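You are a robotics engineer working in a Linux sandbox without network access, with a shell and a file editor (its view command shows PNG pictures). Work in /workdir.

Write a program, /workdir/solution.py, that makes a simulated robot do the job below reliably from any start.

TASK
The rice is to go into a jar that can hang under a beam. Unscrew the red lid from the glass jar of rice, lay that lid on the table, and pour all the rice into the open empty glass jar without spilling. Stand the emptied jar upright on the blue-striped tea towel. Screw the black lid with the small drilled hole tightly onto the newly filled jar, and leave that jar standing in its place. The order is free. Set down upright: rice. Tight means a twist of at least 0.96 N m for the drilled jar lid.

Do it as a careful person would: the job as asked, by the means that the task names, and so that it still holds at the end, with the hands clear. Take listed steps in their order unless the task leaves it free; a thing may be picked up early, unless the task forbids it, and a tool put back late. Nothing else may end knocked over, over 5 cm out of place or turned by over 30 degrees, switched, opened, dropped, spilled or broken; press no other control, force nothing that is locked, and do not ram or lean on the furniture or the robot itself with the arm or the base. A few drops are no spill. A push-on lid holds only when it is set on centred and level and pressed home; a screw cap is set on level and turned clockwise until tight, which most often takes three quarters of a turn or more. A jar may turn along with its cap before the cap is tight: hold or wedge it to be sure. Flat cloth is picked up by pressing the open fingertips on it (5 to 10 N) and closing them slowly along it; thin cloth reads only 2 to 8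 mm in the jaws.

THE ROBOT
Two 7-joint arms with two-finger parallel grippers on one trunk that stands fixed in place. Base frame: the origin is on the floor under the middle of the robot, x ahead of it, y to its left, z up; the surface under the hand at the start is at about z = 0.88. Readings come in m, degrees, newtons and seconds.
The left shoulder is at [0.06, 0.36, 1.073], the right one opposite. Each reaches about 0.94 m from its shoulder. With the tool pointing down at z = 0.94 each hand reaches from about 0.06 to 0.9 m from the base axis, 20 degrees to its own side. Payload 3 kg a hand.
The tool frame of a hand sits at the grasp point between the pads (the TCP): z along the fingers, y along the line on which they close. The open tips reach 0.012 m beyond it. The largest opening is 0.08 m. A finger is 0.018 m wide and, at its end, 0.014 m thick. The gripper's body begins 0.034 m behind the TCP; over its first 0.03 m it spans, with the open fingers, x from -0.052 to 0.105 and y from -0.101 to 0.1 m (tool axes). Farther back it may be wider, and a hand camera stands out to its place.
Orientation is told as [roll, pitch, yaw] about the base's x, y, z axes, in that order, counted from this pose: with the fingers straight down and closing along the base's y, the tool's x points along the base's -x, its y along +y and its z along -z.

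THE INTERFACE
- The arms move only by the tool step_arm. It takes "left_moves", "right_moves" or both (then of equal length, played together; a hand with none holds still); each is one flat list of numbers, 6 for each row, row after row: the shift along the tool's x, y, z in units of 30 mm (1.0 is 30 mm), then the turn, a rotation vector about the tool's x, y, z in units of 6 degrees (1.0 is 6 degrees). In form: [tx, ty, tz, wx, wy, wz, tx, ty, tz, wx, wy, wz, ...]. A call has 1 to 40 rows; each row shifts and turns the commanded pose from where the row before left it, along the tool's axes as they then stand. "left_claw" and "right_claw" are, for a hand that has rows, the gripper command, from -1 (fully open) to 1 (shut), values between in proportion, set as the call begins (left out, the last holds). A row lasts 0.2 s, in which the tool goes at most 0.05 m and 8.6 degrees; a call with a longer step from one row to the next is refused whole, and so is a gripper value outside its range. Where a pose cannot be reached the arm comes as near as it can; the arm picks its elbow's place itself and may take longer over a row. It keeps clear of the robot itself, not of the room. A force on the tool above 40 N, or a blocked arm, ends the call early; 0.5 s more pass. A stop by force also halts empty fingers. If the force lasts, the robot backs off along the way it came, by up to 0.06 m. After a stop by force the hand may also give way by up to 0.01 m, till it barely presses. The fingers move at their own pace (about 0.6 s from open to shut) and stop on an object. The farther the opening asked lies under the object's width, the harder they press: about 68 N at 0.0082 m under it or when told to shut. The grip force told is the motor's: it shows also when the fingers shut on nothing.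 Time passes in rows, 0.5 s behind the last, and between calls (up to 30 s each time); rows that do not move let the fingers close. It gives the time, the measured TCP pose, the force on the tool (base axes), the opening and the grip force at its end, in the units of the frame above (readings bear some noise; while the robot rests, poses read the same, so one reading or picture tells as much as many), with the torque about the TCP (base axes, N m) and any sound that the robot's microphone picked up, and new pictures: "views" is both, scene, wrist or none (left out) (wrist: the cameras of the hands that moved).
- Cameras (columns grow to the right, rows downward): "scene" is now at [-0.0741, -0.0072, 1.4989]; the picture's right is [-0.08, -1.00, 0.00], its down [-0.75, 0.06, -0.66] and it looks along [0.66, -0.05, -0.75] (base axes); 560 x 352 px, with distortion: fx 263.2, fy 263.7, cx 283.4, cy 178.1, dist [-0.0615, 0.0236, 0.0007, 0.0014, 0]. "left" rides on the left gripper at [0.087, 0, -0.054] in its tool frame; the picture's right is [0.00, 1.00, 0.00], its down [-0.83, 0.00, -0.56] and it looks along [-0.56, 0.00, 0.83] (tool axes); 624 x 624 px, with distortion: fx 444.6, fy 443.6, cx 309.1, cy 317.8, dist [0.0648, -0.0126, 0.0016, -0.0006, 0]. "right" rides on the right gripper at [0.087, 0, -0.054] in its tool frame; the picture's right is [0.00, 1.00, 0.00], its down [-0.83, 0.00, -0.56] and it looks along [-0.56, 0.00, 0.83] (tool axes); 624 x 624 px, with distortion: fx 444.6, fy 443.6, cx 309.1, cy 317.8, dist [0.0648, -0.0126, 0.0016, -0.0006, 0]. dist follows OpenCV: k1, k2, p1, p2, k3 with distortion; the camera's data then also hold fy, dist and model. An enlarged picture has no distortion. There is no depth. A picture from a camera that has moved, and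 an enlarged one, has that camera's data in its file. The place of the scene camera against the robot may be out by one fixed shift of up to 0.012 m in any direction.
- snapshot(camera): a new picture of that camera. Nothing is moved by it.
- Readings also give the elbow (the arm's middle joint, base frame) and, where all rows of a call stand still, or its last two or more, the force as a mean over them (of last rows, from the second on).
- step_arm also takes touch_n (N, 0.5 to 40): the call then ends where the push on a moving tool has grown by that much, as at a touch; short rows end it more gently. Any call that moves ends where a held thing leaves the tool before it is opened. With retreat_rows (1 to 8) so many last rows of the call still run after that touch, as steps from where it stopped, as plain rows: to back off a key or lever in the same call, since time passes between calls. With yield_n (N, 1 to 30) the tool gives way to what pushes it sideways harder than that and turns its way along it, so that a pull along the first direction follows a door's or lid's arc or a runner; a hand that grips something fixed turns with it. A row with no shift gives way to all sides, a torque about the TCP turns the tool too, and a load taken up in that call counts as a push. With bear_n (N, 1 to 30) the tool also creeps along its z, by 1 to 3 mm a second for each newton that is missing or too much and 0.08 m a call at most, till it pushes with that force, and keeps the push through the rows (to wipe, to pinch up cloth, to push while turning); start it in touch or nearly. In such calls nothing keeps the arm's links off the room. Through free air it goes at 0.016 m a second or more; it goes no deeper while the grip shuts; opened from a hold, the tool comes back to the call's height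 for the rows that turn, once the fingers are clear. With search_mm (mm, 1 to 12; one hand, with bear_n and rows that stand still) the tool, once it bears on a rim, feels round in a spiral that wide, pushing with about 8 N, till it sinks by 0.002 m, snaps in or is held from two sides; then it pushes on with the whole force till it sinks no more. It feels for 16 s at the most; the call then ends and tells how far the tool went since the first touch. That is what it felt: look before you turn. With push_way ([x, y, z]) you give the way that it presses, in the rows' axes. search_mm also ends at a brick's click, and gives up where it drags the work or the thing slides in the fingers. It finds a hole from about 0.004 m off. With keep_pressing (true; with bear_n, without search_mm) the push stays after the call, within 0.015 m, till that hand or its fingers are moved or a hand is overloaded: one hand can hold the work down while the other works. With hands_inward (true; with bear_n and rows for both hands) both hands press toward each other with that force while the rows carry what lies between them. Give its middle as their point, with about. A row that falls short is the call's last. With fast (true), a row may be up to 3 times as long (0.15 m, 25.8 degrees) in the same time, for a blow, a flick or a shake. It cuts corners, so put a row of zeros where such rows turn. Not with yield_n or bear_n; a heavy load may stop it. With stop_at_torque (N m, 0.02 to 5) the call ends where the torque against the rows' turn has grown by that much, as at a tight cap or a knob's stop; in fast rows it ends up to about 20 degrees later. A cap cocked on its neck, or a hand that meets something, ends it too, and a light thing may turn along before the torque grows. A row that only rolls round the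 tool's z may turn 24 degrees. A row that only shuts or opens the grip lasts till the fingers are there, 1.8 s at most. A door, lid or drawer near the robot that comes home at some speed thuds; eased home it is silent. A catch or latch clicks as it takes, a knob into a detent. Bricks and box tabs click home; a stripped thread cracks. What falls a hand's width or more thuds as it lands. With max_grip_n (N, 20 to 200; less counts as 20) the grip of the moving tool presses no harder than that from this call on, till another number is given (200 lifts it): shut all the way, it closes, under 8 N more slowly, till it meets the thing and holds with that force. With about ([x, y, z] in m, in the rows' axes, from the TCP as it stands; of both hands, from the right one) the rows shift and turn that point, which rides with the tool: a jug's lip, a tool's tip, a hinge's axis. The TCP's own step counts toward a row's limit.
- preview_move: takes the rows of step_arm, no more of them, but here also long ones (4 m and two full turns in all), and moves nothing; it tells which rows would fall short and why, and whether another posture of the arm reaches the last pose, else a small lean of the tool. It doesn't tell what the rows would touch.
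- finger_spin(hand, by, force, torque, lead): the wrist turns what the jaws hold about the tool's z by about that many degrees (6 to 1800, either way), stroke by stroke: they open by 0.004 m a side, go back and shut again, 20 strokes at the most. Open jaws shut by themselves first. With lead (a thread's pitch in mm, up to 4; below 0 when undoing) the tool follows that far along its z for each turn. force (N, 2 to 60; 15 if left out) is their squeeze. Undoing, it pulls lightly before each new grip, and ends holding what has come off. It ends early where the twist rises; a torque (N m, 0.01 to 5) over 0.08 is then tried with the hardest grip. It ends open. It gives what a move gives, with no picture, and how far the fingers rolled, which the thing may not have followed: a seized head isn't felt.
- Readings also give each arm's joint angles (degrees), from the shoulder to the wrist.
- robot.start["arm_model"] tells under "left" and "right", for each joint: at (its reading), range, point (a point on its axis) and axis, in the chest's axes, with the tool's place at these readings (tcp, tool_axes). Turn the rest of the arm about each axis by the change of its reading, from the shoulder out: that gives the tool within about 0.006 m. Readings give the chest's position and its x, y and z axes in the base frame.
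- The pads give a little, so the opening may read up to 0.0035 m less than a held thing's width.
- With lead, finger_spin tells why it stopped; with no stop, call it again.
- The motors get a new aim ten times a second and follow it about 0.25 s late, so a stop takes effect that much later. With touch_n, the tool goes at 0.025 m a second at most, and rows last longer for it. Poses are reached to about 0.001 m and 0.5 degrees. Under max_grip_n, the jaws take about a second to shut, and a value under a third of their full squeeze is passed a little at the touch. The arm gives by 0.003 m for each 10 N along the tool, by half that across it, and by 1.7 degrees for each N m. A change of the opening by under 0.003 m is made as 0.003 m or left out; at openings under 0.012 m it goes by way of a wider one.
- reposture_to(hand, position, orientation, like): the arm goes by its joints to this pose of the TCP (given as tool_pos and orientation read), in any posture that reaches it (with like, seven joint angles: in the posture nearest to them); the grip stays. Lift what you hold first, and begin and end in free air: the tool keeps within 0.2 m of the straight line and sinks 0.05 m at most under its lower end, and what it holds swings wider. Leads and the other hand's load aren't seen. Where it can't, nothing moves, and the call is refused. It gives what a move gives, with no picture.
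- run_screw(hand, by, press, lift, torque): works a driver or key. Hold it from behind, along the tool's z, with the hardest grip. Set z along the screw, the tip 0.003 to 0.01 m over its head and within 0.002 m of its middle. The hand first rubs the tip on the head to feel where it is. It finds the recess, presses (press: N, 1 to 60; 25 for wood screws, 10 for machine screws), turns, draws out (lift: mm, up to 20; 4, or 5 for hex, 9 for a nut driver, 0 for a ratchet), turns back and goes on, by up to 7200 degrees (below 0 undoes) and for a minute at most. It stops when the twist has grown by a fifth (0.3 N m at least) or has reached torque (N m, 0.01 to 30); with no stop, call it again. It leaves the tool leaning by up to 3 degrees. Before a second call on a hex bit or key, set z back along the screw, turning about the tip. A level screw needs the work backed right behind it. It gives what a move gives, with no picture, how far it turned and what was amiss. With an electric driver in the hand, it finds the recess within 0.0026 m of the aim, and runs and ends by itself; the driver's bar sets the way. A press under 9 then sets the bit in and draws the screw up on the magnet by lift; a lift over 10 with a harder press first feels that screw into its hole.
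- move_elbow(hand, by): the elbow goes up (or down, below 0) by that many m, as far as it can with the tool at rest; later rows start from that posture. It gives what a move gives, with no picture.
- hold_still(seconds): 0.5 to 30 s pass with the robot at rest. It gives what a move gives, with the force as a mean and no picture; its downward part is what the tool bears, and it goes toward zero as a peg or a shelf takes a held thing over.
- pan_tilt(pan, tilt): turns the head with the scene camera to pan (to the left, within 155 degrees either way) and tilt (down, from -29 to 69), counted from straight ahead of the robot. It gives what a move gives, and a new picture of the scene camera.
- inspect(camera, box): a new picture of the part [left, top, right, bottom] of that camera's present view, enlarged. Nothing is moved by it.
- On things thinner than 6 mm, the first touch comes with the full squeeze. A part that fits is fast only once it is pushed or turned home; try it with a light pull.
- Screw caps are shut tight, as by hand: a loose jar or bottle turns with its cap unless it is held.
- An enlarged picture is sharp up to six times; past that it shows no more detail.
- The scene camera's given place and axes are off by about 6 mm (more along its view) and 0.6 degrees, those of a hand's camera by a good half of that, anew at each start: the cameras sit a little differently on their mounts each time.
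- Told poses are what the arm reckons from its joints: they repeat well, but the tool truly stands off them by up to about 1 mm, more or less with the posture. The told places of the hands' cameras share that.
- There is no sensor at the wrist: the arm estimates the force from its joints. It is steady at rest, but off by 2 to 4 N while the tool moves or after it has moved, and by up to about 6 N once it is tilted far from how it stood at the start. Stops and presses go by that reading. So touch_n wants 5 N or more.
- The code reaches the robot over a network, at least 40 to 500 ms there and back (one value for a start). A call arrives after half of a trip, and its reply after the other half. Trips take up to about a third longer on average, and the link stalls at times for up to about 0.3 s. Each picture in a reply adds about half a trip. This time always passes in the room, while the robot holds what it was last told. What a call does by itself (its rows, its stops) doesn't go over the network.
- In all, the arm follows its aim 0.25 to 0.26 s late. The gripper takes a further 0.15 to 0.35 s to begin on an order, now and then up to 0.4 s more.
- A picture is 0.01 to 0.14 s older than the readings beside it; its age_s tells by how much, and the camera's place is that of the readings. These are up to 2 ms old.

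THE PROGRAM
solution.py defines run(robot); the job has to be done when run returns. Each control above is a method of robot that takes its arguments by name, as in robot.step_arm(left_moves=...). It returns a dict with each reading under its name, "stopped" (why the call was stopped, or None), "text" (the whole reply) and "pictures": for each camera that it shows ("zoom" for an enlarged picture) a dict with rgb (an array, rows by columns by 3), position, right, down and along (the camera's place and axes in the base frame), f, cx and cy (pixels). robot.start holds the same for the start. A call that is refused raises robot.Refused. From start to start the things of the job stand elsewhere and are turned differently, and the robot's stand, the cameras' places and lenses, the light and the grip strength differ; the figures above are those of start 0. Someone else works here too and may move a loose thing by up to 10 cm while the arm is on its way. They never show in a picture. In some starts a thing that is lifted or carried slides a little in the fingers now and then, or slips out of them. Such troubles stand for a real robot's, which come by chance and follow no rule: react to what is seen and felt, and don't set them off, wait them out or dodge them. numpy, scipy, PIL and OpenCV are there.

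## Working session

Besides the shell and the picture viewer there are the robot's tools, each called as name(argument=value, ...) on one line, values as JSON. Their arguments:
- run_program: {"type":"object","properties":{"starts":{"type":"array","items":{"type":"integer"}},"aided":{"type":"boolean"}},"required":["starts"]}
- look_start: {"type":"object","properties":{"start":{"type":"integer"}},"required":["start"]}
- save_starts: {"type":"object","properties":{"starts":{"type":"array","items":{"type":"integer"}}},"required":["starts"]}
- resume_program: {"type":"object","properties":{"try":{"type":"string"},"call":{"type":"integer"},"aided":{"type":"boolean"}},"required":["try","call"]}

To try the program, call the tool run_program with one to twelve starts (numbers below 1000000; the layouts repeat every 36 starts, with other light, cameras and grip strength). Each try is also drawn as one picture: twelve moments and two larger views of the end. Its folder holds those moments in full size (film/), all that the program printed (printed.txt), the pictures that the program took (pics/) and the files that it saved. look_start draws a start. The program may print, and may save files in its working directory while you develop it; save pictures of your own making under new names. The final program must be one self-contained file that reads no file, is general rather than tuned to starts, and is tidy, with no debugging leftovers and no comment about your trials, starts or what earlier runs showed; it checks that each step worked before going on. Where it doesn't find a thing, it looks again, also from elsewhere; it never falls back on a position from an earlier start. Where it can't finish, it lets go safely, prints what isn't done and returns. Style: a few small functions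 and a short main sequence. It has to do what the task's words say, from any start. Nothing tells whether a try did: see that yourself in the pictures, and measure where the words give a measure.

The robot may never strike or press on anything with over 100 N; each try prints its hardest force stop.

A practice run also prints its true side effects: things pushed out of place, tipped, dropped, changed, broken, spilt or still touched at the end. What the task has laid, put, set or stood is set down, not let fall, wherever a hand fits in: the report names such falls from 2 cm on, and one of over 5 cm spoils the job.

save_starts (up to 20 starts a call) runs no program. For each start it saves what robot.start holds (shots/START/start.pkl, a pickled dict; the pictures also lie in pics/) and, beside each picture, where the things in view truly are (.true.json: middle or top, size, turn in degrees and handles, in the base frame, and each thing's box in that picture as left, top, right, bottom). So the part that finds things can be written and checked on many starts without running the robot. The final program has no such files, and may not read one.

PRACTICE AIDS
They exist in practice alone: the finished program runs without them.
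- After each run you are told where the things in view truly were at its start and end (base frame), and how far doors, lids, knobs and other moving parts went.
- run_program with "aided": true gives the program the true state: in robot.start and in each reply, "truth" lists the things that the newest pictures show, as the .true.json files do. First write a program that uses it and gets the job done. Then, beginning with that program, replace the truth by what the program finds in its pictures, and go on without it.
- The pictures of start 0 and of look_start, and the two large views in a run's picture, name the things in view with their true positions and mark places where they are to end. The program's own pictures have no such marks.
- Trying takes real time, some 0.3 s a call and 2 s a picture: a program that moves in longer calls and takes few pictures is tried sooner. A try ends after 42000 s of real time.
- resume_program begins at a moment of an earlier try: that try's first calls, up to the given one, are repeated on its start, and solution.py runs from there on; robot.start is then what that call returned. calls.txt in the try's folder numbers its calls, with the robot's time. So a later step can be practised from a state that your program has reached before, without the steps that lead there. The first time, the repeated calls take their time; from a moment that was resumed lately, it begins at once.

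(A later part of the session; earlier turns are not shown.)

View /workdir/dev/v.png

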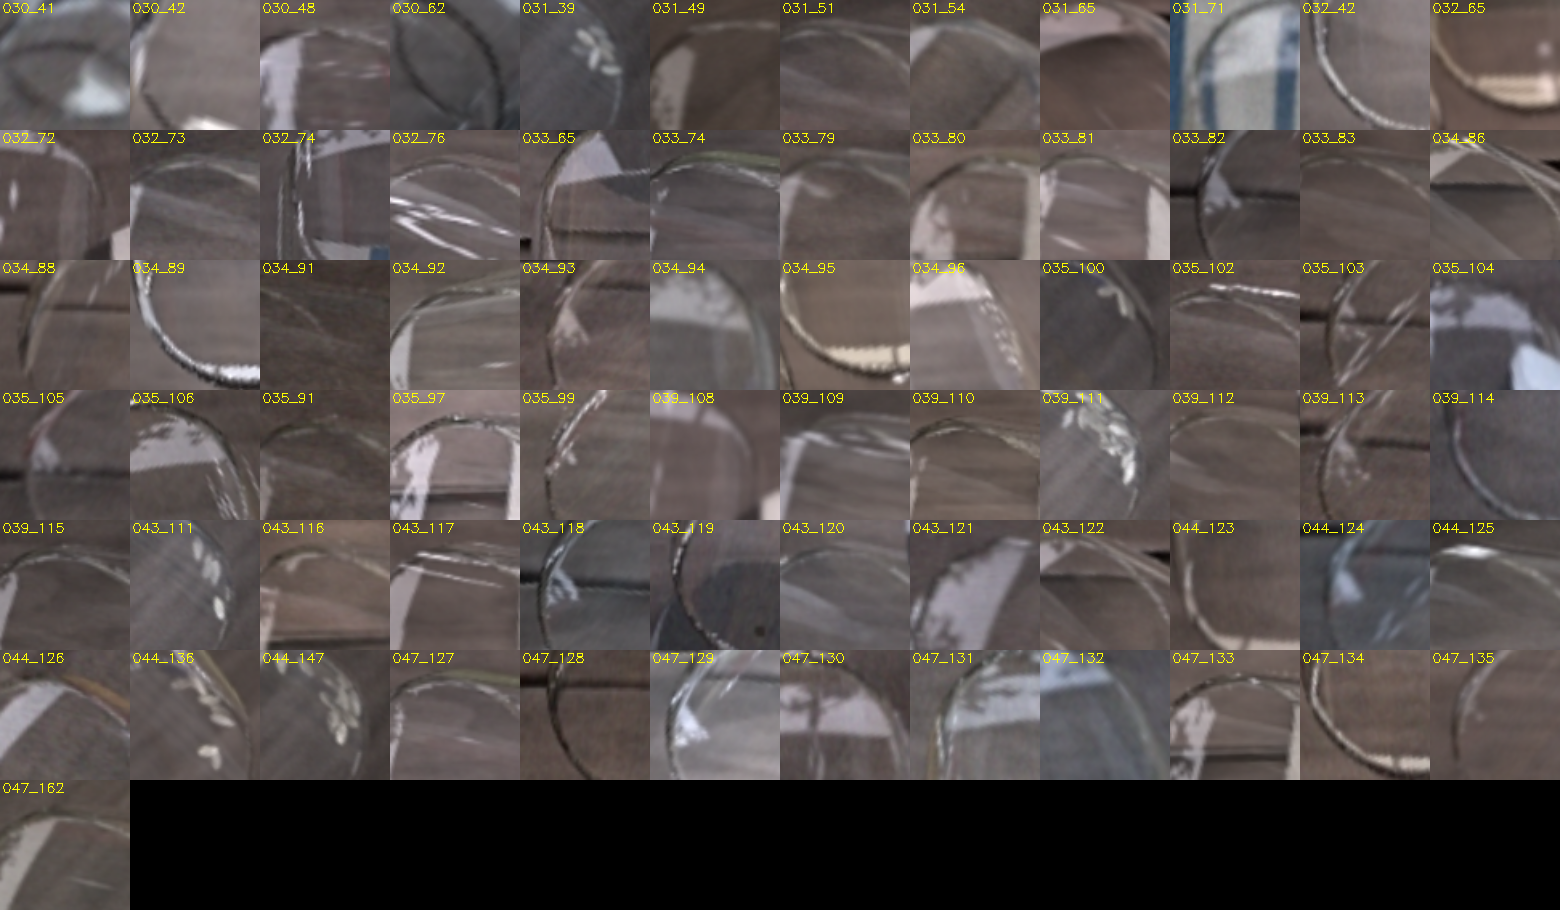

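```bash
cd /workdir && ls && ls dev && wc -l src/*.py && grep -n "shows_grains" -A28 src/3_vision.py && cat dev/bottom3.py
```

```text
__pycache__
dev
pics
runs
shots
solution.py
src
start0
bottom.py
bottom2.py
bottom3.py
bottoms.pkl
build.sh
cal.py
calls.py
casts.py
data.py
ed.py
exp_flip.py
exp_room.py
exp_seat.py
exp_shake.py
flipplan.py
grain.py
inhand.py
inhand2.py
kin0.py
left.py
lib0.py
lidcol.py
m0.png
m12.png
m18.png
m24.png
m30.png
m6.png
maps0.pkl
maps1.pkl
mont.py
noturn.py
o1.txt
o2.txt
off.py
p1.txt
p2.txt
pa1.txt
pa2.txt
plan_all.py
plan_diag.py
plan_test.py
post.py
probe.pkl
probe.py
prof.py
rimview.py
ring_dims.py
samples.pkl
slides.py
src_v1
src_v2
src_v3
src_v4
src_v5
src_v6
src_v7
sum.py
t1.py
t10.py
t11.py
t12.py
t13.py
t14.py
t15.py
t16.py
t17.pkl
t17.py
t2.py
t3.py
t4.py
t5.py
t6.py
t65.py
t7.py
t8.py
t86.py
t9.py
t_nogate.py
t_pale.py
t_pale2.py
t_pale3.py
t_slip.py
tile.py
towel.py
v.png
vis_test.py
wrap.py
  179 src/1_base.py
  167 src/2_kin.py
  257 src/3_vision.py
  186 src/4_plan.py
  472 src/5_job.py
 1261 total
114:def shows_grains(picture, arm, xy):
115-    """Whether specks like grains show in a side hand's jar, on the edge of the bottom that was tipped towards xy."""
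116-    bottom = (arm.pose @ [0.004 - arm.grip.height, 0, HOLD_SHORT, 1])[:3]
117-    light = light_on(picture, bottom + 0.022 * towards(heading_of(xy - bottom[:2])), bottom[2] - TABLE, 0.014)
118-    return np.sum(ndimage.grey_opening(light, 4) - ndimage.grey_opening(light, 9) > 0.3) > 90
119-
120-
121-def is_plain(picture, thing):
122-    """Whether a thing's top shows in one shade, as a lid's outside does but not its inside or an open jar."""
123-    on_top = np.linalg.norm(level_grid((0, 0), JAR_RADIUS, 0.0005)[..., :2], axis=-1) < JAR_RADIUS
124-    dark, light = np.percentile(light_on(picture, thing.xy, thing.top, JAR_RADIUS)[on_top], (2, 60))
125-    return light - dark < 0.56
126-
127-
128-def towel_depth(pictures, grid):
129-    """For each grid point, how far inside the edge of the blue-striped towel it lies."""
130-    step = np.linalg.norm(grid[0, 1] - grid[0, 0])
131-    window = np.ones((int(0.03 / step) | 1,) * 2, np.uint8)
132-    stripes = np.zeros(grid.shape[:2], np.uint8)
133-    for picture in pictures:
134-        colours, shown = colours_at(picture, grid)
135-        cloth = cv2.morphologyEx(colours, cv2.MORPH_CLOSE, window) + 5
136-        red, green, blue = cv2.split((colours + 5) / cloth)
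137-        on_white = cloth.max(2) < 1.4 * cloth.min(2)
138-        stripes |= shown & on_white & (red < 0.6) & (blue > np.maximum(1.3 * red, 1.1 * green)) & (blue > 0.45)
139-    return inside(hull(largest_part(stripes > 0, cv2.dilate(stripes, window, iterations=2))), step)
140-
141-
142-def background(picture, grid, sample):
exec(open('/workdir/dev/bottom.py').read().split("if __name__")[0])
D=[]
for run in sorted(glob.glob('runs/0[34][0-9]*/calls.jsonl')):
    run=run[:-12]; log=open(run+'/log.txt').read()
    cam=[np.array((x.split()+[0])[:3],float)/1e3 for x in re.findall(r'camera_error \[(.*?)\]',log)]
    C=[json.loads(l) for l in open(run+'/calls.jsonl')]
    for k,(s,pose) in enumerate(views(run)):
        if k or not cam: continue
        p=load(s['file']); p['position']=p['position']-s['pose'][:3,:3]@cam[-2:][s['hand']=='right']
        xy=np.array(s['truth']['jam jar']['centre'][:2]); side=np.sign(pose[:2,1]@(xy-pose[:2,3])); h='left' if s['hand']=='right' else 'right'
        c=[c for c in C if c['name']=='hold_still'][0]; T=s['truth']['rice jar']
        rel=(np.linalg.inv(pose)@[*T['centre'],1])[:3]*1e3
        b=(pose@[-HOLD_HEIGHT+.004,side*.022,HOLD_SHORT,1])[:3]
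        D.append(dict(run=run[5:],crop=colours_at(p,level_grid(b,.02,.0005)+(b[2]-TABLE)*UP)[0],w=c[h+'_width'],g=c[h+'_grip_force'],side=side,h=h,rel=rel,yaw=(T['yaw']-heading_of(pose[:3,2]))))
pickle.dump(D,open('dev/bottoms.pkl','wb'))
for d in sorted(D,key=lambda d:-d['w'])[:30]: print(d['run'],d['h'],d['side'],d['w'],d['g'],np.round(d['rel'],1),round(d['yaw']%30),round(d['yaw']%360))
ims=[]
for d in D:
    im=cv2.resize(np.uint8(np.clip(d['crop']*1.3,0,255)),(130,130)); cv2.putText(im,d['run'].replace('start',''),(2,12),0,.45,(255,255,0)); ims.append(im)
while len(ims)%12: ims.append(0*ims[0])
cv2.imwrite('dev/v.png',np.vstack([np.hstack(ims[i:i+12]) for i in range(0,len(ims),12)])[...,::-1])
```

```bash
cd /workdir && cat src/5_job.py
```

```text
# ---------------------------------------------------------------- the job

def best(options, what):
    """The cheapest of some tuples that begin with a plan."""
    return first(sorted(options, key=lambda option: option[0].cost), what)


def first(options, what):
    for option in options:
        return option
    raise Trouble(f"there is no clear way to {what}")


class Job:
    """The two arms, the things on the table, and what is done with them."""

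    def __init__(self, robot):
        readings = dict(robot.start)
        self.arms = [Arm(robot, hand, readings) for hand in ("left", "right")]
        self.rice_jar = Thing("rice jar", "red", CLOSED_HEIGHT)
        self.new_jar = Thing("second jar", "glass", JAR_HEIGHT)
        self.red_lid = Thing("red lid", "red", LID_HEIGHT)
        self.black_lid = Thing("black lid", "black", LID_HEIGHT)
        self.table = Table([self.rice_jar, self.new_jar, self.red_lid, self.black_lid])
        self.lookouts = itertools.cycle(LOOKOUTS)
        self.holder = None          # the arm that holds a jar from the side
        self.course = None          # the places that it is to pass over
        self.screwed = 0.0          # degrees that the black lid was turned

    # ---- moving about

    def other(self, arm):
        return self.arms[arm is self.arms[0]]

    def carrier(self, thing):
        return next((arm for arm in self.arms if arm.load is thing), None)

    def room(self, arm, but=(), other_postures=None):
        other = self.other(arm)
        postures = other.posture[None] if other_postures is None else np.array(other_postures)
        return Room(arm.links, self.table, other.links.balls(postures), but)

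    def here(self, arm):
        return [Plan([[arm.pose]], [arm.posture])]

    def travel(self, arm, posture):
        if np.abs(arm.posture - posture).max() > 0.12:
            arm.travel(posture, self.room(arm))

    def start_plan(self, arm, plan):
        self.travel(arm, plan.postures[0])
        arm.move(plan.legs[0][0])

    def rest(self, arm):
        """Set down what the hand carries, let go and take it out of the way."""
        if arm.load:
            with contextlib.suppress(Trouble):
                self.carry(arm, self.table.free_spots(arm.pose[:2, 3], 24))
        if arm.load:
            self.set_down(arm)
        if arm.read("width") < 0.078 or height_of(arm.pose) < 0.2:
            arm.jaws(False)
        if height_of(arm.pose) < 0.2:
            arm.move(*drawing_back(arm.pose))
        self.travel(arm, REST)

    def withdraw(self):
        """Rest both hands, the upper one first."""
        for arm in sorted(self.arms, key=lambda arm: arm.pose[2, 2]):
            for _ in range(ATTEMPTS):
                with contextlib.suppress(Trouble, arm.robot.Refused):
                    self.rest(arm)
                    break

    # ---- looking

    def look(self, arm, thing):
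        """Measure a thing in a new picture; return how far it is from where it was thought to be."""
        picture, grid = arm.picture(), level_grid(thing.xy, 0.16, 0.0005)
        apart = self.table.distance_to_things(grid, [thing]) > 0.05
        doubt = arm.camera_doubt
        match, xy = max(locate(picture, grid, thing, raised, apart) for raised in {-doubt, 0, doubt})
        if match < SURE:
            thing.xy = None
            self.table.blind.append(arm.pose)
            raise Trouble(f"the {thing.name} is not where it was")
        shift, thing.xy = np.linalg.norm(xy - thing.xy), np.array(xy)
        return shift

    def confirm(self, arm, thing, slack=0.012):
        if self.look(arm, thing) > slack:
            raise Trouble(f"the {thing.name} has moved")

    def survey(self):
        """Pictures of the table by each hand, from the side and from another lookout than last time."""
        pictures, lookout = [], next(self.lookouts)
        self.withdraw()
        for arm in self.arms:
            for posture in (lookout, REST):
                self.travel(arm, posture)
                pictures.append(arm.picture())
        return pictures

    def hover(self, thing, arms, plan_for=plan_reach, *details):
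        """Bring the hand that has the best plan for a thing over it."""
        options = [(plan, arm) for arm in arms for plan in plan_for(self.room(arm, [thing], [REST]), thing, *details)]
        plan, arm = best(options, f"reach the {thing.name}")
        self.rest(self.other(arm))
        self.start_plan(arm, plan)
        return arm

    def find(self, thing):
        """Search the table for a thing that has no known place, and check each guess from nearby."""
        for _ in LOOKOUTS:
            if thing.xy is None:
                for thing.xy in self.table.guesses(self.survey(), thing):
                    with contextlib.suppress(Trouble):
                        self.look(self.hover(thing, self.arms), thing)
                        return
                    thing.xy = None
        if thing.xy is None:
            raise Trouble(f"the {thing.name} is not to be found")

    def check(self, thing):
        """Look at a thing from above, and search for it if it is not there."""
        if thing.xy is not None:
            with contextlib.suppress(Trouble):
                self.look(self.hover(thing, self.arms), thing)
        self.find(thing)

    def looks_plain(self, thing):
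        return is_plain(self.hover(thing, self.arms).picture(), thing)

    def is_capped(self, jar, lid):
        """Whether the lid is on the jar; one that slipped from the hand may have come to lie there."""
        self.find(jar)
        if lid.fell and lid.xy is None and self.looks_plain(jar):
            jar.colour, jar.top = lid.colour, CLOSED_HEIGHT
        return jar.colour == lid.colour

    def calibrate(self, arm, thing):
        """Find how far the hand camera is off: that error turns with the hand, the thing does not."""
        self.confirm(self.hover(thing, [arm], plan_looking_round), thing, 0.02)
        poses, pictures = looking_round(arm.pose), []
        for pose in poses:
            arm.move(pose, turn=8)
            pictures.append(arm.picture())
        arm.camera_error, arm.camera_doubt = arm.camera_error + camera_error(pictures, poses, thing), 0

    # ---- handling

    def pick(self, arm, thing, grip):
        """Take a thing by its top, from the hand's place over it."""
        self.confirm(arm, thing)
        goal = from_above(thing.xy, grip.height, heading_of(arm.pose[:3, 0]))
        arm.move(at_height(goal, thing.top + 0.04), at_height(goal, thing.top + 0.03))
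        arm.move(goal, reach=0.004, touch_n=8)
        if height_of(arm.pose) > grip.height + 0.003:
            raise Trouble(f"the fingers did not get round the {thing.name}")
        arm.jaws(True)
        arm.load, arm.grip, thing.xy = thing, grip, None

    def carry(self, arm, spots):
        """Bring the hand's load over one of the spots, an early one in the list if it can."""
        plans = (plan for some in np.array_split(spots, 5)
                 for plan in plan_set_down(self.here(arm), self.room(arm), some, arm.grip))
        arm.move(*first(plans, f"set the {arm.load.name} down").legs[1])

    def set_down(self, arm):
        arm.touch_down(arm.grip.height)
        arm.load.xy = (arm.pose @ [0, 0, HOLD_SHORT, 1])[:2]
        arm.jaws(False)
        arm.move(*drawing_back(arm.pose))

    def shift(self, thing, grip, spots):
        """Carry a thing by its top to one of the spots."""
        arm = self.hover(thing, self.arms, plan_shift, grip, spots)
        self.pick(arm, thing, grip)
        self.carry(arm, spots)
        self.set_down(arm)
        self.check(thing)

    def turn_over(self, lid):
        """Pass a lid to the other hand, which takes it by its far face and lays it down."""
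        giver = self.hover(lid, self.arms, plan_pick, BY_EDGE)
        taker, spots = self.other(giver), self.table.free_spots(EASY_PLACE, 16, [lid])
        offer, take = first(((offer, take) for spot in spots for offer in plan_offer(self.room(giver, [lid]), spot)
                             for take in plan_take(self.room(taker, [lid], offer.postures), offer.legs[0][0])),
                            f"turn the {lid.name} over")
        self.pick(giver, lid, BY_EDGE)
        giver.move(at_height(giver.pose, LOOK_HEIGHT))
        self.start_plan(giver, offer)
        self.start_plan(taker, take)
        taker.move(*take.legs[1], reach=0.005)
        taker.jaws(True)
        giver.jaws(False)
        taker.load, taker.grip, lid.xy = lid, BY_EDGE, taker.pose[:2, 3]
        self.set_down(self.hover(lid, [taker], plan_pick, BY_EDGE))
        self.check(lid)

    def plan_hold(self, jar):
        """Ways to hold a jar for all that is still to be done with it: (plan, holder, the other hand's plan)."""
        found = []
        for holder, twister in (self.arms, self.arms[::-1]):
            room = self.room(holder, [jar], [REST])
            holds = plan_grasp(room, jar.xy)
            tops = {id(hold.postures[1]): plan_reach(self.room(twister, [jar], hold.postures[1:2]), jar, TWISTING,
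                                                     [heading_of(hold.legs[0][0][:3, 2])]) for hold in holds}
            holds = [hold for hold in holds if tops[id(hold.postures[1])]]
            if jar is self.rice_jar:
                holds = plan_set_down(plan_pour(holds, room, self.new_jar.xy), room, self.table.towel_spots(), BY_SIDE)
            for hold in holds[:12]:
                top = tops[id(hold.postures[1])][0]
                found.append((Plan(hold.legs, hold.postures, hold.cost + top.cost), holder, top))
        return found

    def ease(self, jar, xy):
        """How many good ways there would be to hold a jar at xy."""
        place, jar.xy = jar.xy, xy
        found = self.plan_hold(jar)
        jar.xy = place
        return sum(np.exp(-plan.cost / 10) for plan, _, _ in found)

    def relocate(self, jar):
        """Carry a jar to the free place where it is easiest to hold."""
        spots = [spot for spot in self.table.free_spots(EASY_PLACE, 8, [jar]) if np.linalg.norm(spot - jar.xy) > 0.03]
        if jar is self.new_jar and jar.home is None:
            jar.home = jar.xy
        self.shift(jar, BY_NECK, sorted(spots, key=lambda spot: -self.ease(jar, spot))[:1])

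    def can_take(self, lid):
        return any(plan_pick(self.room(arm, [lid], [REST]), lid, BY_EDGE) for arm in self.arms)

    def make_room(self, lid):
        """Find a lid, and carry away a jar that leaves the hands no room to take it."""
        self.find(lid)
        for jar in self.table.standing([self.red_lid, self.black_lid]):
            if np.linalg.norm(jar.xy - lid.xy) < ELBOW_ROOM and not self.can_take(lid):
                self.relocate(jar)

    def bring_in_reach(self, jar):
        """The best way to hold a jar; if there is none, it is first carried to a better place."""
        found = self.plan_hold(jar)
        if not found:
            self.relocate(jar)
        return best(found or self.plan_hold(jar), f"hold the {jar.name}")

    def hold(self, jar):
        """Take a jar from the side while the other hand watches it from above."""
        self.find(jar)
        hold, holder, top = self.bring_in_reach(jar)
        twister, heading = self.other(holder), heading_of(hold.legs[0][0][:3, 2])
        self.rest(twister)
        self.start_plan(holder, hold)
        self.confirm(holder, jar)
        holder.move(hold.legs[1][0])
        self.start_plan(twister, top)
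        self.confirm(twister, jar)
        holder.move(from_side(jar.xy, heading, back=0.05), from_side(jar.xy, heading), reach=0.01)
        holder.jaws(True)
        self.confirm(twister, jar)
        self.holder, self.course = holder, holder.links.balls(np.array(hold.postures))[:, FOREARM:, :2]
        return twister, heading

    def regrip(self, arm, jar, heading):
        """Take a jar's lid afresh."""
        arm.jaws(False)
        arm.move(from_above(jar.xy, max(LID_GRIP, height_of(arm.pose)), heading), turn=8)
        arm.move(from_above(jar.xy, LID_GRIP, heading), reach=0.005)
        arm.jaws(True)
        if arm.read("width") < 2 * LID_RADIUS - 0.003:
            raise Trouble(f"there is no lid on the {jar.name}")

    def unscrew(self, jar, lid):
        """Turn a lid stroke by stroke until a light pull lifts it off."""
        twister, heading = self.hold(jar)
        twister.move(from_above(jar.xy, jar.top + 0.03, heading - STROKE))
        for stroke in range(10):
            self.regrip(twister, jar, heading - STROKE)
            twister.step([[0, 0, 0, 0, 0, -STROKE / 42]] * 14)
            if stroke and not twister.move(shifted(twister.pose, 0.012 * UP), reach=0.003, touch_n=8) and twister.holds:
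                jar.colour, jar.top, twister.load, twister.grip = "glass", JAR_HEIGHT, lid, BY_EDGE
                return twister.move(at_height(twister.pose, OVER_JARS))
        raise Trouble(f"the {lid.name} does not come off")

    def lay_down(self, lid):
        """Lay a lid where the side hand is not going to pass; one that fell is picked up and laid anew."""
        arm = self.carrier(lid)
        if arm:
            spots = self.table.free_spots(arm.links.points[0, :2], 40)
            self.carry(arm, sorted(spots, key=lambda spot: np.linalg.norm(self.course - spot, axis=-1).min() < 0.11))
            self.set_down(arm)
            arm.move(at_height(arm.pose, lid.top + LOOK_HEIGHT))
            self.confirm(arm, lid)
        else:
            self.make_room(lid)
            if self.can_take(lid):
                self.shift(lid, BY_EDGE, self.table.free_spots(lid.xy, 6, [lid]))

    def cap(self, jar, lid):
        """Fetch a lid and let it sink over a jar's neck."""
        arm = self.hover(lid, self.arms, plan_fetch, jar)
        self.pick(arm, lid, BY_EDGE)
        arm.move(*first(plan_cap(self.here(arm), self.room(arm, [jar]), jar), f"bring the {lid.name}").legs[1])
        self.confirm(arm, jar, 0.03)
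        arm.move(placed(arm.pose, jar.xy, jar.top + 0.03, 0))
        arm.touch_down(LID_GRIP)
        if height_of(arm.pose) > SEATED:
            arm.seat()
        if height_of(arm.pose) > SEATED + LID_SLIDE:
            arm.move(at_height(arm.pose, OVER_JARS))
            raise Trouble(f"the {lid.name} does not sink over the neck")
        arm.jaws(False)
        jar.colour, jar.top = lid.colour, CLOSED_HEIGHT
        arm.move(at_height(arm.pose, jar.top + LOOK_HEIGHT))
        self.look(arm, jar)

    def plan_watched_pours(self, holder):
        """Yield plans to pour from the held jar, each with one for the free hand to watch the second jar."""
        target, room = self.new_jar, self.room(holder, [self.rice_jar])
        pours = plan_pour(self.here(holder), room, target.xy)
        for pour in plan_set_down(pours, room, self.table.towel_spots(), BY_SIDE):
            postures = [pour.postures[1][None]]
            for pose in pour.legs[2][:len(TILTS)]:
                postures.append(holder.links.follow(postures[-1], pose[None], 4)[0])
            blockers = holder.links.balls(postures[LAST_LOOK], BY_SIDE.balls)[0]
            for view in plan_watch(self.room(self.other(holder), other_postures=np.vstack(postures)), target, blockers):
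                yield pour, view

    def tip(self, holder, view, width):
        """Empty the held jar into the one beside it, aiming anew at each tilt, and right it again."""
        beside, place, slip = holder.pose, self.new_jar.xy, np.eye(4)
        try:
            holder.move(*tipping(beside, place, TILTS[:LAST_LOOK]), turn=4)
            self.start_plan(self.other(holder), view)
            self.confirm(self.other(holder), self.new_jar, 0.009)
            for stage in range(LAST_LOOK, len(TILTS)):
                slip = slip_of(holder, slip, holder.read("width") > width + 0.001)
                holder.grip = BY_SIDE._replace(height=HOLD_HEIGHT + max(slip[0, 3], 0))
                if stage == LAST_LOOK and slip[0, 3] > 0.018:
                    raise Trouble("the rice jar has slid too far in the hand")
                holder.move(*tipping(beside, place, TILTS[stage - 1:stage + 1]) @ slip, turn=1.2)
            holder.call("hold_still", seconds=1.5)
        finally:
            tilt = np.degrees(np.arccos(holder.pose[2, 0]))
            holder.move(*tipping(beside, place, [at for at in TILTS[:0:-1] if at < tilt] + [0]) @ slip)

    # ---- the steps

    def look_round(self):
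        """Find the things, map the table, and calibrate the hand cameras on the lids."""
        pictures, things = self.survey(), [self.rice_jar, self.black_lid, self.new_jar]
        for thing in things:
            thing.xy = next(self.table.guesses(pictures, thing))
        self.table.see_towel(pictures)
        self.table.see_clutter(pictures)
        for thing in things[:2]:
            self.check(thing)
        for arm in self.arms:
            shoulder = arm.links.points[0, :2]
            self.calibrate(arm, min(things[:2], key=lambda thing: abs(np.linalg.norm(thing.xy - shoulder) - 0.45)))
        self.check(self.new_jar)

    def open_jar(self):
        """Take the red lid off, once the second jar stands where it can be worked on, and lay it down."""
        if self.is_capped(self.rice_jar, self.red_lid):
            self.find(self.new_jar)
            if not all(plan_reach(self.room(arm, other_postures=[REST]), self.new_jar) for arm in self.arms):
                self.bring_in_reach(self.new_jar)
            self.unscrew(self.rice_jar, self.red_lid)
        self.lay_down(self.red_lid)

    def pour(self):
        """Empty the rice jar into the second jar while the free hand watches; tip it again if grains stay."""
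        jar, target = self.rice_jar, self.new_jar
        self.find(target)
        if not (self.holder and self.holder.holds):
            self.hold(jar)
        holder, watcher = self.holder, self.other(self.holder)
        self.rest(watcher)
        plan, view = next(self.plan_watched_pours(holder), (None, None))
        if plan is None:
            self.withdraw()
            self.relocate(jar)
            raise Trouble("there was no clear way to pour from that place")
        holder.load, holder.grip, jar.xy = jar, BY_SIDE, None
        width = holder.read("width")
        holder.move(*plan.legs[1])
        self.tip(holder, view, width)
        picture = watcher.picture()
        if not shows_rice(picture, target.xy):
            self.table.blind.append(watcher.pose)
            raise Trouble("no rice shows in the second jar")
        if shows_grains(picture, holder, target.xy):
            self.tip(holder, view, width)

    def stand_on_towel(self):
        """Set the emptied jar down on the towel, and see that it stands there."""
        jar, holder = self.rice_jar, self.carrier(self.rice_jar)
        if holder:
            self.rest(self.other(holder))
            self.carry(holder, self.table.towel_spots())
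            self.set_down(holder)
            self.check(jar)
        else:
            self.table.see_towel(self.survey())
            self.find(jar)
            self.shift(jar, BY_NECK, self.table.towel_spots())
        self.table.see_towel([arm.picture() for arm in self.arms])
        if not self.table.on_towel(jar.xy):
            raise Trouble("the emptied jar is not on the towel")
        jar.home = jar.xy

    def set_lid_on(self):
        """Set the black lid on the filled jar, turning it over first if it fell on its back."""
        jar, lid = self.new_jar, self.black_lid
        if not self.is_capped(jar, lid):
            self.make_room(lid)
            if lid.fell and not self.looks_plain(lid):
                self.turn_over(lid)
            self.cap(jar, lid)

    def tighten(self):
        """Screw the black lid down until one of the hands feels it tight."""
        jar = self.new_jar
        twister, heading = self.hold(jar)
        twister.move(from_above(jar.xy, jar.top + 0.03, heading + STROKE))
        for stroke in range(9):
            self.regrip(twister, jar, heading + STROKE)
            if stroke == 4:
                twister.seat()
            start, slack = twister.pose, self.holder.read("wrist_torque")[2]
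            stopped = twister.step([[0, 0, 0, 0, 0, STROKE / 84]] * 28, bear_n=8, stop_at_torque=TIGHT)
            self.screwed += np.degrees(spin_between(twister.pose, start)[2])
            if self.screwed > 75 and (stopped or abs(self.holder.read("wrist_torque")[2] - slack) > 1.15):
                return self.withdraw()
        raise Trouble("the black lid does not get tight")

    def put_back(self):
        """See that both jars stand where they belong, and take the hands clear."""
        self.check(self.new_jar)
        for jar in (self.new_jar, self.rice_jar):
            self.find(jar)
            if jar.astray:
                self.shift(jar, BY_NECK, [jar.home])
            if jar.astray:
                raise Trouble(f"the {jar.name} is not in its place")
        self.withdraw()


def run(robot):
    warnings.filterwarnings("ignore", message="Gimbal lock")
    job = Job(robot)
    steps = [("finding the things", job.look_round),
             ("unscrewing the red lid and laying it down", job.open_jar),
             ("pouring the rice", job.pour),
             ("standing the emptied jar on the towel", job.stand_on_towel),
             ("setting the black lid on", job.set_lid_on),
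             ("tightening the black lid", job.tighten),
             ("leaving the filled jar in its place", job.put_back)]
    for index, (name, step) in enumerate(steps):
        for _ in range(ATTEMPTS):
            try:
                step()
                break
            except (Trouble, robot.Refused) as trouble:
                print(f"While {name}: {trouble}.")
                job.withdraw()
        else:
            print("Not done:", "; ".join(name for name, _ in steps[index:]))
            return
    print("Done.")
```

```bash
cd /workdir && cat src/1_base.py src/3_vision.py
```

```text
"""Refill the rice into the empty jar, close that jar and stand the emptied one on the towel.

One hand holds a jar from the side while the other looks and works from above.
Poses are 4x4 matrices in the base frame, heights are counted from the table top,
and headings are degrees about the vertical.
"""
import contextlib
import copy
import itertools
import warnings
from collections import namedtuple
from dataclasses import dataclass

import cv2
import numpy as np
from scipy import ndimage
from scipy.spatial.distance import cdist
from scipy.spatial.transform import Rotation

TABLE = 0.88
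JAR_RADIUS, JAR_HEIGHT, RIM_RADIUS = 0.036, 0.125, 0.030
LID_RADIUS, LID_HEIGHT, CLOSED_HEIGHT = 0.0335, 0.011, 0.127
HOLD_HEIGHT = 0.062     # where the side hand takes a jar
HOLD_SHORT = 0.004      # its TCP stays this far short of the jar's axis
LOOK_HEIGHT = 0.14      # TCP over a thing while the hand camera measures it
STANDOFF = 0.07         # the side hand comes down this far behind a jar
CARRY_LIFT = 0.04
OVER_JARS = 0.185       # TCP height at which a carried lid clears the jars and the side hand
LOWEST = 0.014          # TCP height that keeps the fingertips just off the table
TURNS = range(-90, 91, 30)
TILTS = list(range(0, 166, 15))
LAST_LOOK = 5           # so many of those tilts are safe before the rice runs
LID_GRIP = 0.128        # TCP height for twisting a lid on a jar
SEATED = 0.1355         # TCP height under which a carried lid has sunk over the neck
LID_SLIDE = 0.007       # how far a carried lid can slide down in the jaws and still be held
ELBOW_ROOM = 0.13       # between things on the table
EASY_PLACE = (0.42, -0.1)
ATTEMPTS = 5
STROKE = 28             # degrees each way that the two hands leave each other for twisting
SURE = 0.44             # the likeness from which a thing counts as seen
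TIGHT = 1.4             # N m, with a reserve over the 0.96 asked
REST = np.radians([-25, -12, 0, 92, 0, 100, -115])      # hand high at its side, camera looking inward
LOOKOUTS = np.radians([[50, -46, 0, 116, 0, 110, 50], [35, -15, 0, 92, 0, 105, 5]])
UP = np.array([0.0, 0.0, 1.0])


class Trouble(Exception):
    """A step did not work."""


@dataclass(eq=False)
class Thing:
    """A jar or lid, told by its round top."""
    name: str
    colour: str                 # "red", "black" or "glass"
    top: float
    xy: np.ndarray = None       # None while it does not stand on the table
    home: np.ndarray = None     # where a jar has to end, once that may differ from where it stands
    fell: bool = False          # a lid that fell may lie either way up

    @property
    def astray(self):
        return self.home is not None and np.linalg.norm(self.xy - self.home) > 0.015


# ---------------------------------------------------------------- poses

def towards(heading):
    return np.array([np.cos(np.radians(heading)), np.sin(np.radians(heading)), 0.0])


def heading_of(way):
    return np.degrees(np.arctan2(way[1], way[0]))


def make_pose(position, x, z):
    return np.vstack([np.column_stack([x, np.cross(z, x), z, position]), [0, 0, 0, 1]])


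def rim_points(xy, height, count):
    return np.array([[*xy, TABLE + height] + RIM_RADIUS * towards(360 * i / count) for i in range(count)])


def from_above(xy, height, heading):
    """Fingers down, with the hand camera on the side of the heading."""
    return make_pose([*xy, TABLE + height], towards(heading), -UP)


def from_side(xy, heading, lift=0.0, back=0.0):
    """Fingers level along the heading, camera on top, round a jar at xy."""
    way = towards(heading)
    return make_pose([*xy, TABLE + HOLD_HEIGHT + lift] - (HOLD_SHORT + back) * way, UP, way)


def shifted(pose, by):
    moved = pose.copy()
    moved[:3, 3] += by
    return moved


def advanced(pose, by):
    return shifted(pose, by * pose[:3, 2])


def height_of(pose):
    return pose[2, 3] - TABLE


def at_height(pose, height):
    return shifted(pose, (height - height_of(pose)) * UP)


def placed(pose, xy, height, turn):
    """The pose turned about the vertical and brought to another place."""
    spin = Rotation.from_euler("z", turn, degrees=True).as_matrix()
    return make_pose([*xy, TABLE + height], spin @ pose[:3, 0], spin @ pose[:3, 2])


def drawing_back(pose):
    """Poses that take an open hand off a thing: back along the fingers, then up."""
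    back = advanced(pose, -STANDOFF)
    return [back, at_height(back, max(height_of(back) + 0.07, 0.22))]


def looking_round(pose):
    """Poses that show the thing under a hand from other sides and from farther back."""
    turned = [placed(pose, pose[:2, 3], height_of(pose), turn) for turn in (60, -60, 0)]
    return [*turned, shifted(pose, 0.12 * pose[:3, 0])]


def pouring(xy, heading, side, tilt):
    """Side hand rolled so that its jar tips into the jar at xy."""
    way, angle = towards(heading + 90 * side), np.radians(tilt)
    before = np.interp(tilt, [0, 45, 75, 135, 165], [0.075, 0.035, 0.016, 0.014, 0.02])
    over = np.interp(tilt, [0, 45, 75, 105, 135, 165], [CARRY_LIFT, 0.035, 0.018, 0.009, 0.009, 0.022])
    axis = UP * np.cos(angle) + way * np.sin(angle)
    to_lip = (JAR_HEIGHT - HOLD_HEIGHT) * axis + LID_RADIUS * (way * np.cos(angle) - UP * np.sin(angle))
    lip = [*xy, TABLE + JAR_HEIGHT + over] - before * way
    return make_pose(lip - to_lip - HOLD_SHORT * towards(heading), axis, towards(heading))


def tipping(pose, xy, tilts):
    """Pouring poses at these tilts for a hand that has come beside the jar at xy."""
    side = -np.sign(pose[:2, 1] @ (xy - pose[:2, 3]))
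    return np.array([pouring(xy, heading_of(pose[:3, 2]), side, tilt) for tilt in tilts])


def spin_between(first, last):
    return Rotation.from_matrix(last[..., :3, :3] @ np.swapaxes(first[..., :3, :3], -1, -2)).as_rotvec()


def blend(first, last, share):
    """The pose, or poses, that share of the way from first to last."""
    poses = first + share * (last - first)
    poses[..., :3, :3] = Rotation.from_rotvec(share * spin_between(first, last)).as_matrix() @ first[..., :3, :3]
    return poses


def shares(first, last, reach, turn):
    """Even shares of the way from first to last, in steps of at most reach m and turn degrees."""
    length = np.linalg.norm((last - first)[..., :3, 3], axis=-1).max()
    angle = np.degrees(np.linalg.norm(spin_between(first, last), axis=-1).max())
    count = int(max(length / reach, angle / turn)) + 1
    return np.arange(1, count + 1) / count


def unlike(poses, pose):
    """How much some poses differ from one; 1 stands for about 0.07 m or 40 degrees."""
    return np.linalg.norm((poses - pose) * [1, 1, 1, 15], axis=(-2, -1))


def ways(first, last):
    """Legs that rise, cross over and sink to the last pose: straight, round either side, or higher up."""
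    across = towards(heading_of((last - first)[:3, 3]) + 90)
    for aside, higher in ((0, 0), (-0.12, 0), (0.12, 0), (0, 0.11)):
        start, end = (at_height(pose, max(height_of(first), height_of(last)) + higher) for pose in (first, last))
        yield [start, *(shifted(blend(start, end, share), aside * across) for share in (0.3, 0.7)), end, last]


# ---------------------------------------------------------------- vision

# The circles that show on each kind of thing: (radius, depth under its top, weight).
LID_CIRCLES = [(0.0328, 0, 0.75), (0.034, LID_HEIGHT, 0.25)]
JAR_CIRCLES = [(0.0285, 0, 0.3), (0.0308, 0, 0.3), (0.0345, 0.027, 0.3), (0.035, JAR_HEIGHT, 0.1)]


def level_grid(middle, span, step):
    """Points on the table top, up to span from middle."""
    offsets = np.arange(-round(span / step), round(span / step) + 1) * step
    x, y = np.meshgrid(middle[0] + offsets, middle[1] + offsets, indexing="ij")
    return np.dstack([x, y, np.full_like(x, TABLE)])


def colours_at(picture, points):
    """The picture's colours at a grid of points, and which of the points it shows."""
    rays = points - picture["position"]
    depth = np.maximum(rays @ picture["along"], 1e-3)
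    x, y = rays @ picture["right"] / depth, rays @ picture["down"] / depth
    k1, k2, p1, p2, _ = picture.get("dist", np.zeros(5))
    square = np.minimum(x * x + y * y, 3)
    bend = 1 + k1 * square + k2 * square ** 2
    column = picture["cx"] + picture["f"] * (x * bend + 2 * p1 * x * y + p2 * (square + 2 * x * x))
    row = picture["cy"] + picture.get("fy", picture["f"]) * (y * bend + 2 * p2 * x * y + p1 * (square + 2 * y * y))
    rgb = np.asarray(picture["rgb"], np.float32)
    shown = (column > 0) & (row > 0) & (column < rgb.shape[1] - 1) & (row < rgb.shape[0] - 1)
    return cv2.remap(rgb, column.astype(np.float32), row.astype(np.float32), cv2.INTER_LINEAR,
                     borderMode=cv2.BORDER_REPLICATE), shown


def circle_match(picture, grid, radius):
    """For each grid point, how well the edges round it follow a circle (0 to 1)."""
    step = np.linalg.norm(grid[0, 1] - grid[0, 0])
    colours, shown = colours_at(picture, grid)
    light = cv2.GaussianBlur(np.log(colours + 12), (0, 0), 0.8)
    slope = np.gradient(light, axis=0) + 1j * np.gradient(light, axis=1)
    edges = shown * (slope ** 2).sum(2) / ((np.abs(slope) ** 2).sum(2) + 0.04 ** 2)
    reach = int(radius / step) + 3
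    row, column = np.mgrid[-reach:reach + 1, -reach:reach + 1]
    band = np.exp(-0.5 * (np.hypot(row, column) - radius / step) ** 2)
    circle = band / band.sum() * np.exp(2j * np.arctan2(column, row))
    return cv2.filter2D(edges.real, -1, circle.real) + cv2.filter2D(edges.imag, -1, circle.imag)


def outline_match(picture, grid, circles, top):
    return sum(weight * circle_match(picture, grid + (top - depth) * UP, radius) for radius, depth, weight in circles)


def likeness(picture, grid, thing):
    """For each grid point, how much it looks as if the thing stood there."""
    score = outline_match(picture, grid, JAR_CIRCLES if thing.colour == "glass" else LID_CIRCLES, thing.top)
    if thing.fell:
        return score
    colours, _ = colours_at(picture, grid + thing.top * UP)
    size = int(0.04 / np.linalg.norm(grid[0, 1] - grid[0, 0]))
    red, green, blue = cv2.split(cv2.blur(colours, (size, size)))
    is_red = red > 1.6 * green
    is_black = (red < 1.15 * blue + 6) & (green < 100)
    return score * {"red": is_red, "black": is_black, "glass": ~is_red}[thing.colour]


def peak(grid, score):
    best = np.unravel_index(score.argmax(), score.shape)
    return grid[best][:2], score[best]


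def locate(picture, grid, thing, raised=0.0, allowed=True):
    """The best likeness on the grid and its place, with the camera taken to be raised by so much."""
    xy, match = peak(grid, allowed * likeness({**picture, "position": picture["position"] + raised * UP}, grid, thing))
    return match, tuple(xy)


def camera_error(pictures, poses, thing):
    """The camera's offset (tool axes) at which pictures from several poses agree on a thing's place."""
    grid, fits = level_grid(thing.xy, 0.07, 0.0005), []
    terms = np.vstack([np.hstack([np.eye(2), pose[:2, :2]]) for pose in poses])
    for raised in np.arange(-0.02, 0.021, 0.002):
        matches, places = zip(*(locate(picture, grid, thing, raised) for picture in pictures))
        answer = np.linalg.lstsq(terms, np.hstack(places), rcond=None)[0]
        miss = np.linalg.norm(terms @ answer - np.hstack(places))
        if miss < 0.004 and np.mean(matches) > SURE:
            fits.append((miss - 0.01 * np.mean(matches), *answer[2:], raised))
    if not fits:
        raise Trouble(f"the pictures of the {thing.name} do not agree")
    return np.array(min(fits)[1:])


def slip_of(arm, last, wedged):
    """How a side hand has to shift, and roll if the jar is wedged in its jaws, to make up for the jar's slipping."""
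    picture, grid = arm.picture(), level_grid((0, 0), 0.046, 0.001)
    between_pads = np.all(np.abs(grid[..., :2]) < (0.0085, 0.0025), axis=-1)

    def fit(slip):
        frame = from_side((0, 0), 0) @ slip @ np.linalg.inv(arm.pose)
        view = {**picture, **{key: frame[:3, :3] @ picture[key] for key in ("position", "right", "down", "along")}}
        view["position"] += frame[:3, 3]
        return outline_match(view, grid, JAR_CIRCLES[:3], JAR_HEIGHT)[between_pads].max() - 0.25 * unlike(slip, last)

    return max((make_pose([slid, 0, 0], towards(roll), UP) for slid in np.arange(-0.016, 0.047, 0.002)
                for roll in (range(-15, 16, 3) if wedged else [0])), key=fit)


def light_on(picture, middle, height, span):
    """The brightness, on a log scale, of a small level square."""
    return np.log(colours_at(picture, level_grid(middle, span, 0.0005) + height * UP)[0][..., 1] + 12)


def shows_rice(picture, xy):
    """Whether the bottom of the jar at xy looks grainy."""
    light = light_on(picture, xy, 0.015, 0.02)
    return np.median(np.abs(cv2.GaussianBlur(light, (0, 0), 1) - cv2.GaussianBlur(light, (0, 0), 5))) > 0.03


def shows_grains(picture, arm, xy):
    """Whether specks like grains show in a side hand's jar, on the edge of the bottom that was tipped towards xy."""
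    bottom = (arm.pose @ [0.004 - arm.grip.height, 0, HOLD_SHORT, 1])[:3]
    light = light_on(picture, bottom + 0.022 * towards(heading_of(xy - bottom[:2])), bottom[2] - TABLE, 0.014)
    return np.sum(ndimage.grey_opening(light, 4) - ndimage.grey_opening(light, 9) > 0.3) > 90


def is_plain(picture, thing):
    """Whether a thing's top shows in one shade, as a lid's outside does but not its inside or an open jar."""
    on_top = np.linalg.norm(level_grid((0, 0), JAR_RADIUS, 0.0005)[..., :2], axis=-1) < JAR_RADIUS
    dark, light = np.percentile(light_on(picture, thing.xy, thing.top, JAR_RADIUS)[on_top], (2, 60))
    return light - dark < 0.56


def towel_depth(pictures, grid):
    """For each grid point, how far inside the edge of the blue-striped towel it lies."""
    step = np.linalg.norm(grid[0, 1] - grid[0, 0])
    window = np.ones((int(0.03 / step) | 1,) * 2, np.uint8)
    stripes = np.zeros(grid.shape[:2], np.uint8)
    for picture in pictures:
        colours, shown = colours_at(picture, grid)
        cloth = cv2.morphologyEx(colours, cv2.MORPH_CLOSE, window) + 5
        red, green, blue = cv2.split((colours + 5) / cloth)
        on_white = cloth.max(2) < 1.4 * cloth.min(2)
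        stripes |= shown & on_white & (red < 0.6) & (blue > np.maximum(1.3 * red, 1.1 * green)) & (blue > 0.45)
    return inside(hull(largest_part(stripes > 0, cv2.dilate(stripes, window, iterations=2))), step)


def background(picture, grid, sample):
    """The picture above the fingers as two masks: the table's colour at the sample points, and the ground's."""
    light = np.log(cv2.medianBlur(picture["rgb"][:int(0.72 * len(picture["rgb"]))].astype(np.uint8), 9) + 6.0)
    colours, shown = colours_at({**picture, "rgb": light}, grid)
    if not (shown & sample).any():
        return None
    red, green, blue = cv2.split(light - np.median(colours[shown & sample], axis=0))
    table = (np.hypot(red - green, blue - green) < 0.15) & (np.abs(green) < 0.65)
    ground = (red - green > -0.45) & (red - green < -0.02) & (blue - green < -0.08)
    return {**picture, "rgb": np.dstack([table, ground])}


def votes(masks, points):
    """How many of the masks show each point, how many show table behind it, and how many ground."""
    views = [colours_at(mask, points) for mask in masks]
    behind = sum(shown[..., None] & (kinds > 0.5) for kinds, shown in views)
    return sum(shown for _, shown in views), behind[..., 0], behind[..., 1]


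def hull(mask):
    filled = np.zeros(mask.shape, np.uint8)
    if mask.any():
        cv2.fillConvexPoly(filled, cv2.convexHull(cv2.findNonZero(mask.astype(np.uint8))), 1)
    return filled > 0


def largest_part(mask, joined):
    labels, _ = ndimage.label(joined)
    return mask & (labels == np.bincount(labels.ravel(), mask.ravel()).argmax())


def inside(mask, step):
    """How far inside the mask each of its points lies."""
    return ndimage.distance_transform_edt(mask) * step


def distance_to(grid, places):
    return cdist(grid[..., :2].reshape(-1, 2), [*places, (np.inf, np.inf)]).min(1).reshape(grid.shape[:2])


class Table:
    """What is known of the table: the things of the job, the towel, free places and clutter."""

    MIDDLE, STEP = (0.5, -0.1), 0.01

    def __init__(self, things):
        self.things = things
        self.blind = []     # hand poses from which a thing was not seen
        self.grid = level_grid(self.MIDDLE, 0.7, self.STEP)
        self.towel = self.free = np.zeros(self.grid.shape[:2])
        self.set_clutter(np.where(self.grid[..., 0] > 0.3, 0.27, 0.13))

    def standing(self, but=()):
        return [thing for thing in self.things if thing.xy is not None and thing not in but]

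    def distance_to_things(self, grid, but=()):
        return distance_to(grid, [thing.xy for thing in self.standing(but)])

    def guesses(self, pictures, thing):
        """The likeliest places of a thing, by the two pictures that show it best."""
        grid = level_grid(self.MIDDLE, 0.5, 0.00125)
        scores = np.sort([ndimage.maximum_filter(likeness(picture, grid, thing), 9) for picture in pictures], 0)
        score = cv2.blur(scores[-2:].mean(0), (7, 7)) * (self.distance_to_things(grid, [thing]) > 0.06)
        for _ in range(3):
            xy, _ = peak(grid, score)
            yield xy
            score *= np.linalg.norm(grid[..., :2] - xy, axis=-1) > 0.06

    def see_towel(self, pictures):
        self.towel = towel_depth(pictures, level_grid(self.MIDDLE, 0.7, self.STEP / 4))[::4, ::4]
        if self.towel.max() < 0.07:
            raise Trouble("the towel is not to be seen")

    def see_clutter(self, pictures):
        """Anything may stand as high as it can without hiding table or ground that was seen."""
        near = self.distance_to_things(self.grid)
        masks = [background(picture, self.grid, (near > 0.05) & (near < 0.1)) for picture in pictures]
        masks = [mask for mask in masks if mask]
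        shown, bare, _ = votes(masks, self.grid)
        top = (bare > 0.5 * shown) | (near < 0.05)
        self.free = inside(largest_part(top, top), self.STEP)
        hidden = (self.grid[..., 0] > 0.25) & (near > 0.05) & (inside(self.towel == 0, self.STEP) > 0.05)
        heights = np.zeros(hidden.shape)
        for height in np.arange(0, 0.27, self.STEP):
            shown, bare, ground = votes(masks, self.grid + height * UP)
            hidden &= (shown > 0) & (bare + ground == 0)
            heights += self.STEP * hidden
        self.set_clutter(np.maximum(heights, ndimage.maximum_filter(heights * (heights > 0.2), 11)))

    def set_clutter(self, heights):
        self.heights = heights
        self.space = inside(heights[..., None] <= np.arange(40) * self.STEP, self.STEP)

    def clutter_gap(self, points):
        cells = np.round((points - self.grid[0, 0]) / self.STEP).astype(int)
        return self.space[tuple(np.moveaxis(np.clip(cells, 0, np.array(self.space.shape) - 1), -1, 0))]

    def free_spots(self, near, count, but=()):
        """Places clear of the things and their homes, well apart, the nearest to a point first."""
        homes = [thing.home for thing in self.things if thing.home is not None]
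        apart = np.minimum(self.distance_to_things(self.grid, but), distance_to(self.grid, homes))
        places, chosen = self.grid[(self.free > 0.07) & (apart > ELBOW_ROOM)][:, :2], []
        for place in places[np.argsort(np.linalg.norm(places - near, axis=1))]:
            if len(chosen) < count and all(np.linalg.norm(place - other) > 0.06 for other in chosen):
                chosen.append(place)
        return chosen

    def on_towel(self, xy):
        return self.towel[tuple(np.round((xy - self.grid[0, 0, :2]) / self.STEP).astype(int))] > JAR_RADIUS

    def towel_spots(self):
        """Places well inside the towel, from its middle towards the robot."""
        inner = self.grid[self.towel >= 0.8 * self.towel.max()][:, :2]
        return np.linspace(inner.mean(0), min(inner, key=np.linalg.norm), 3)
```

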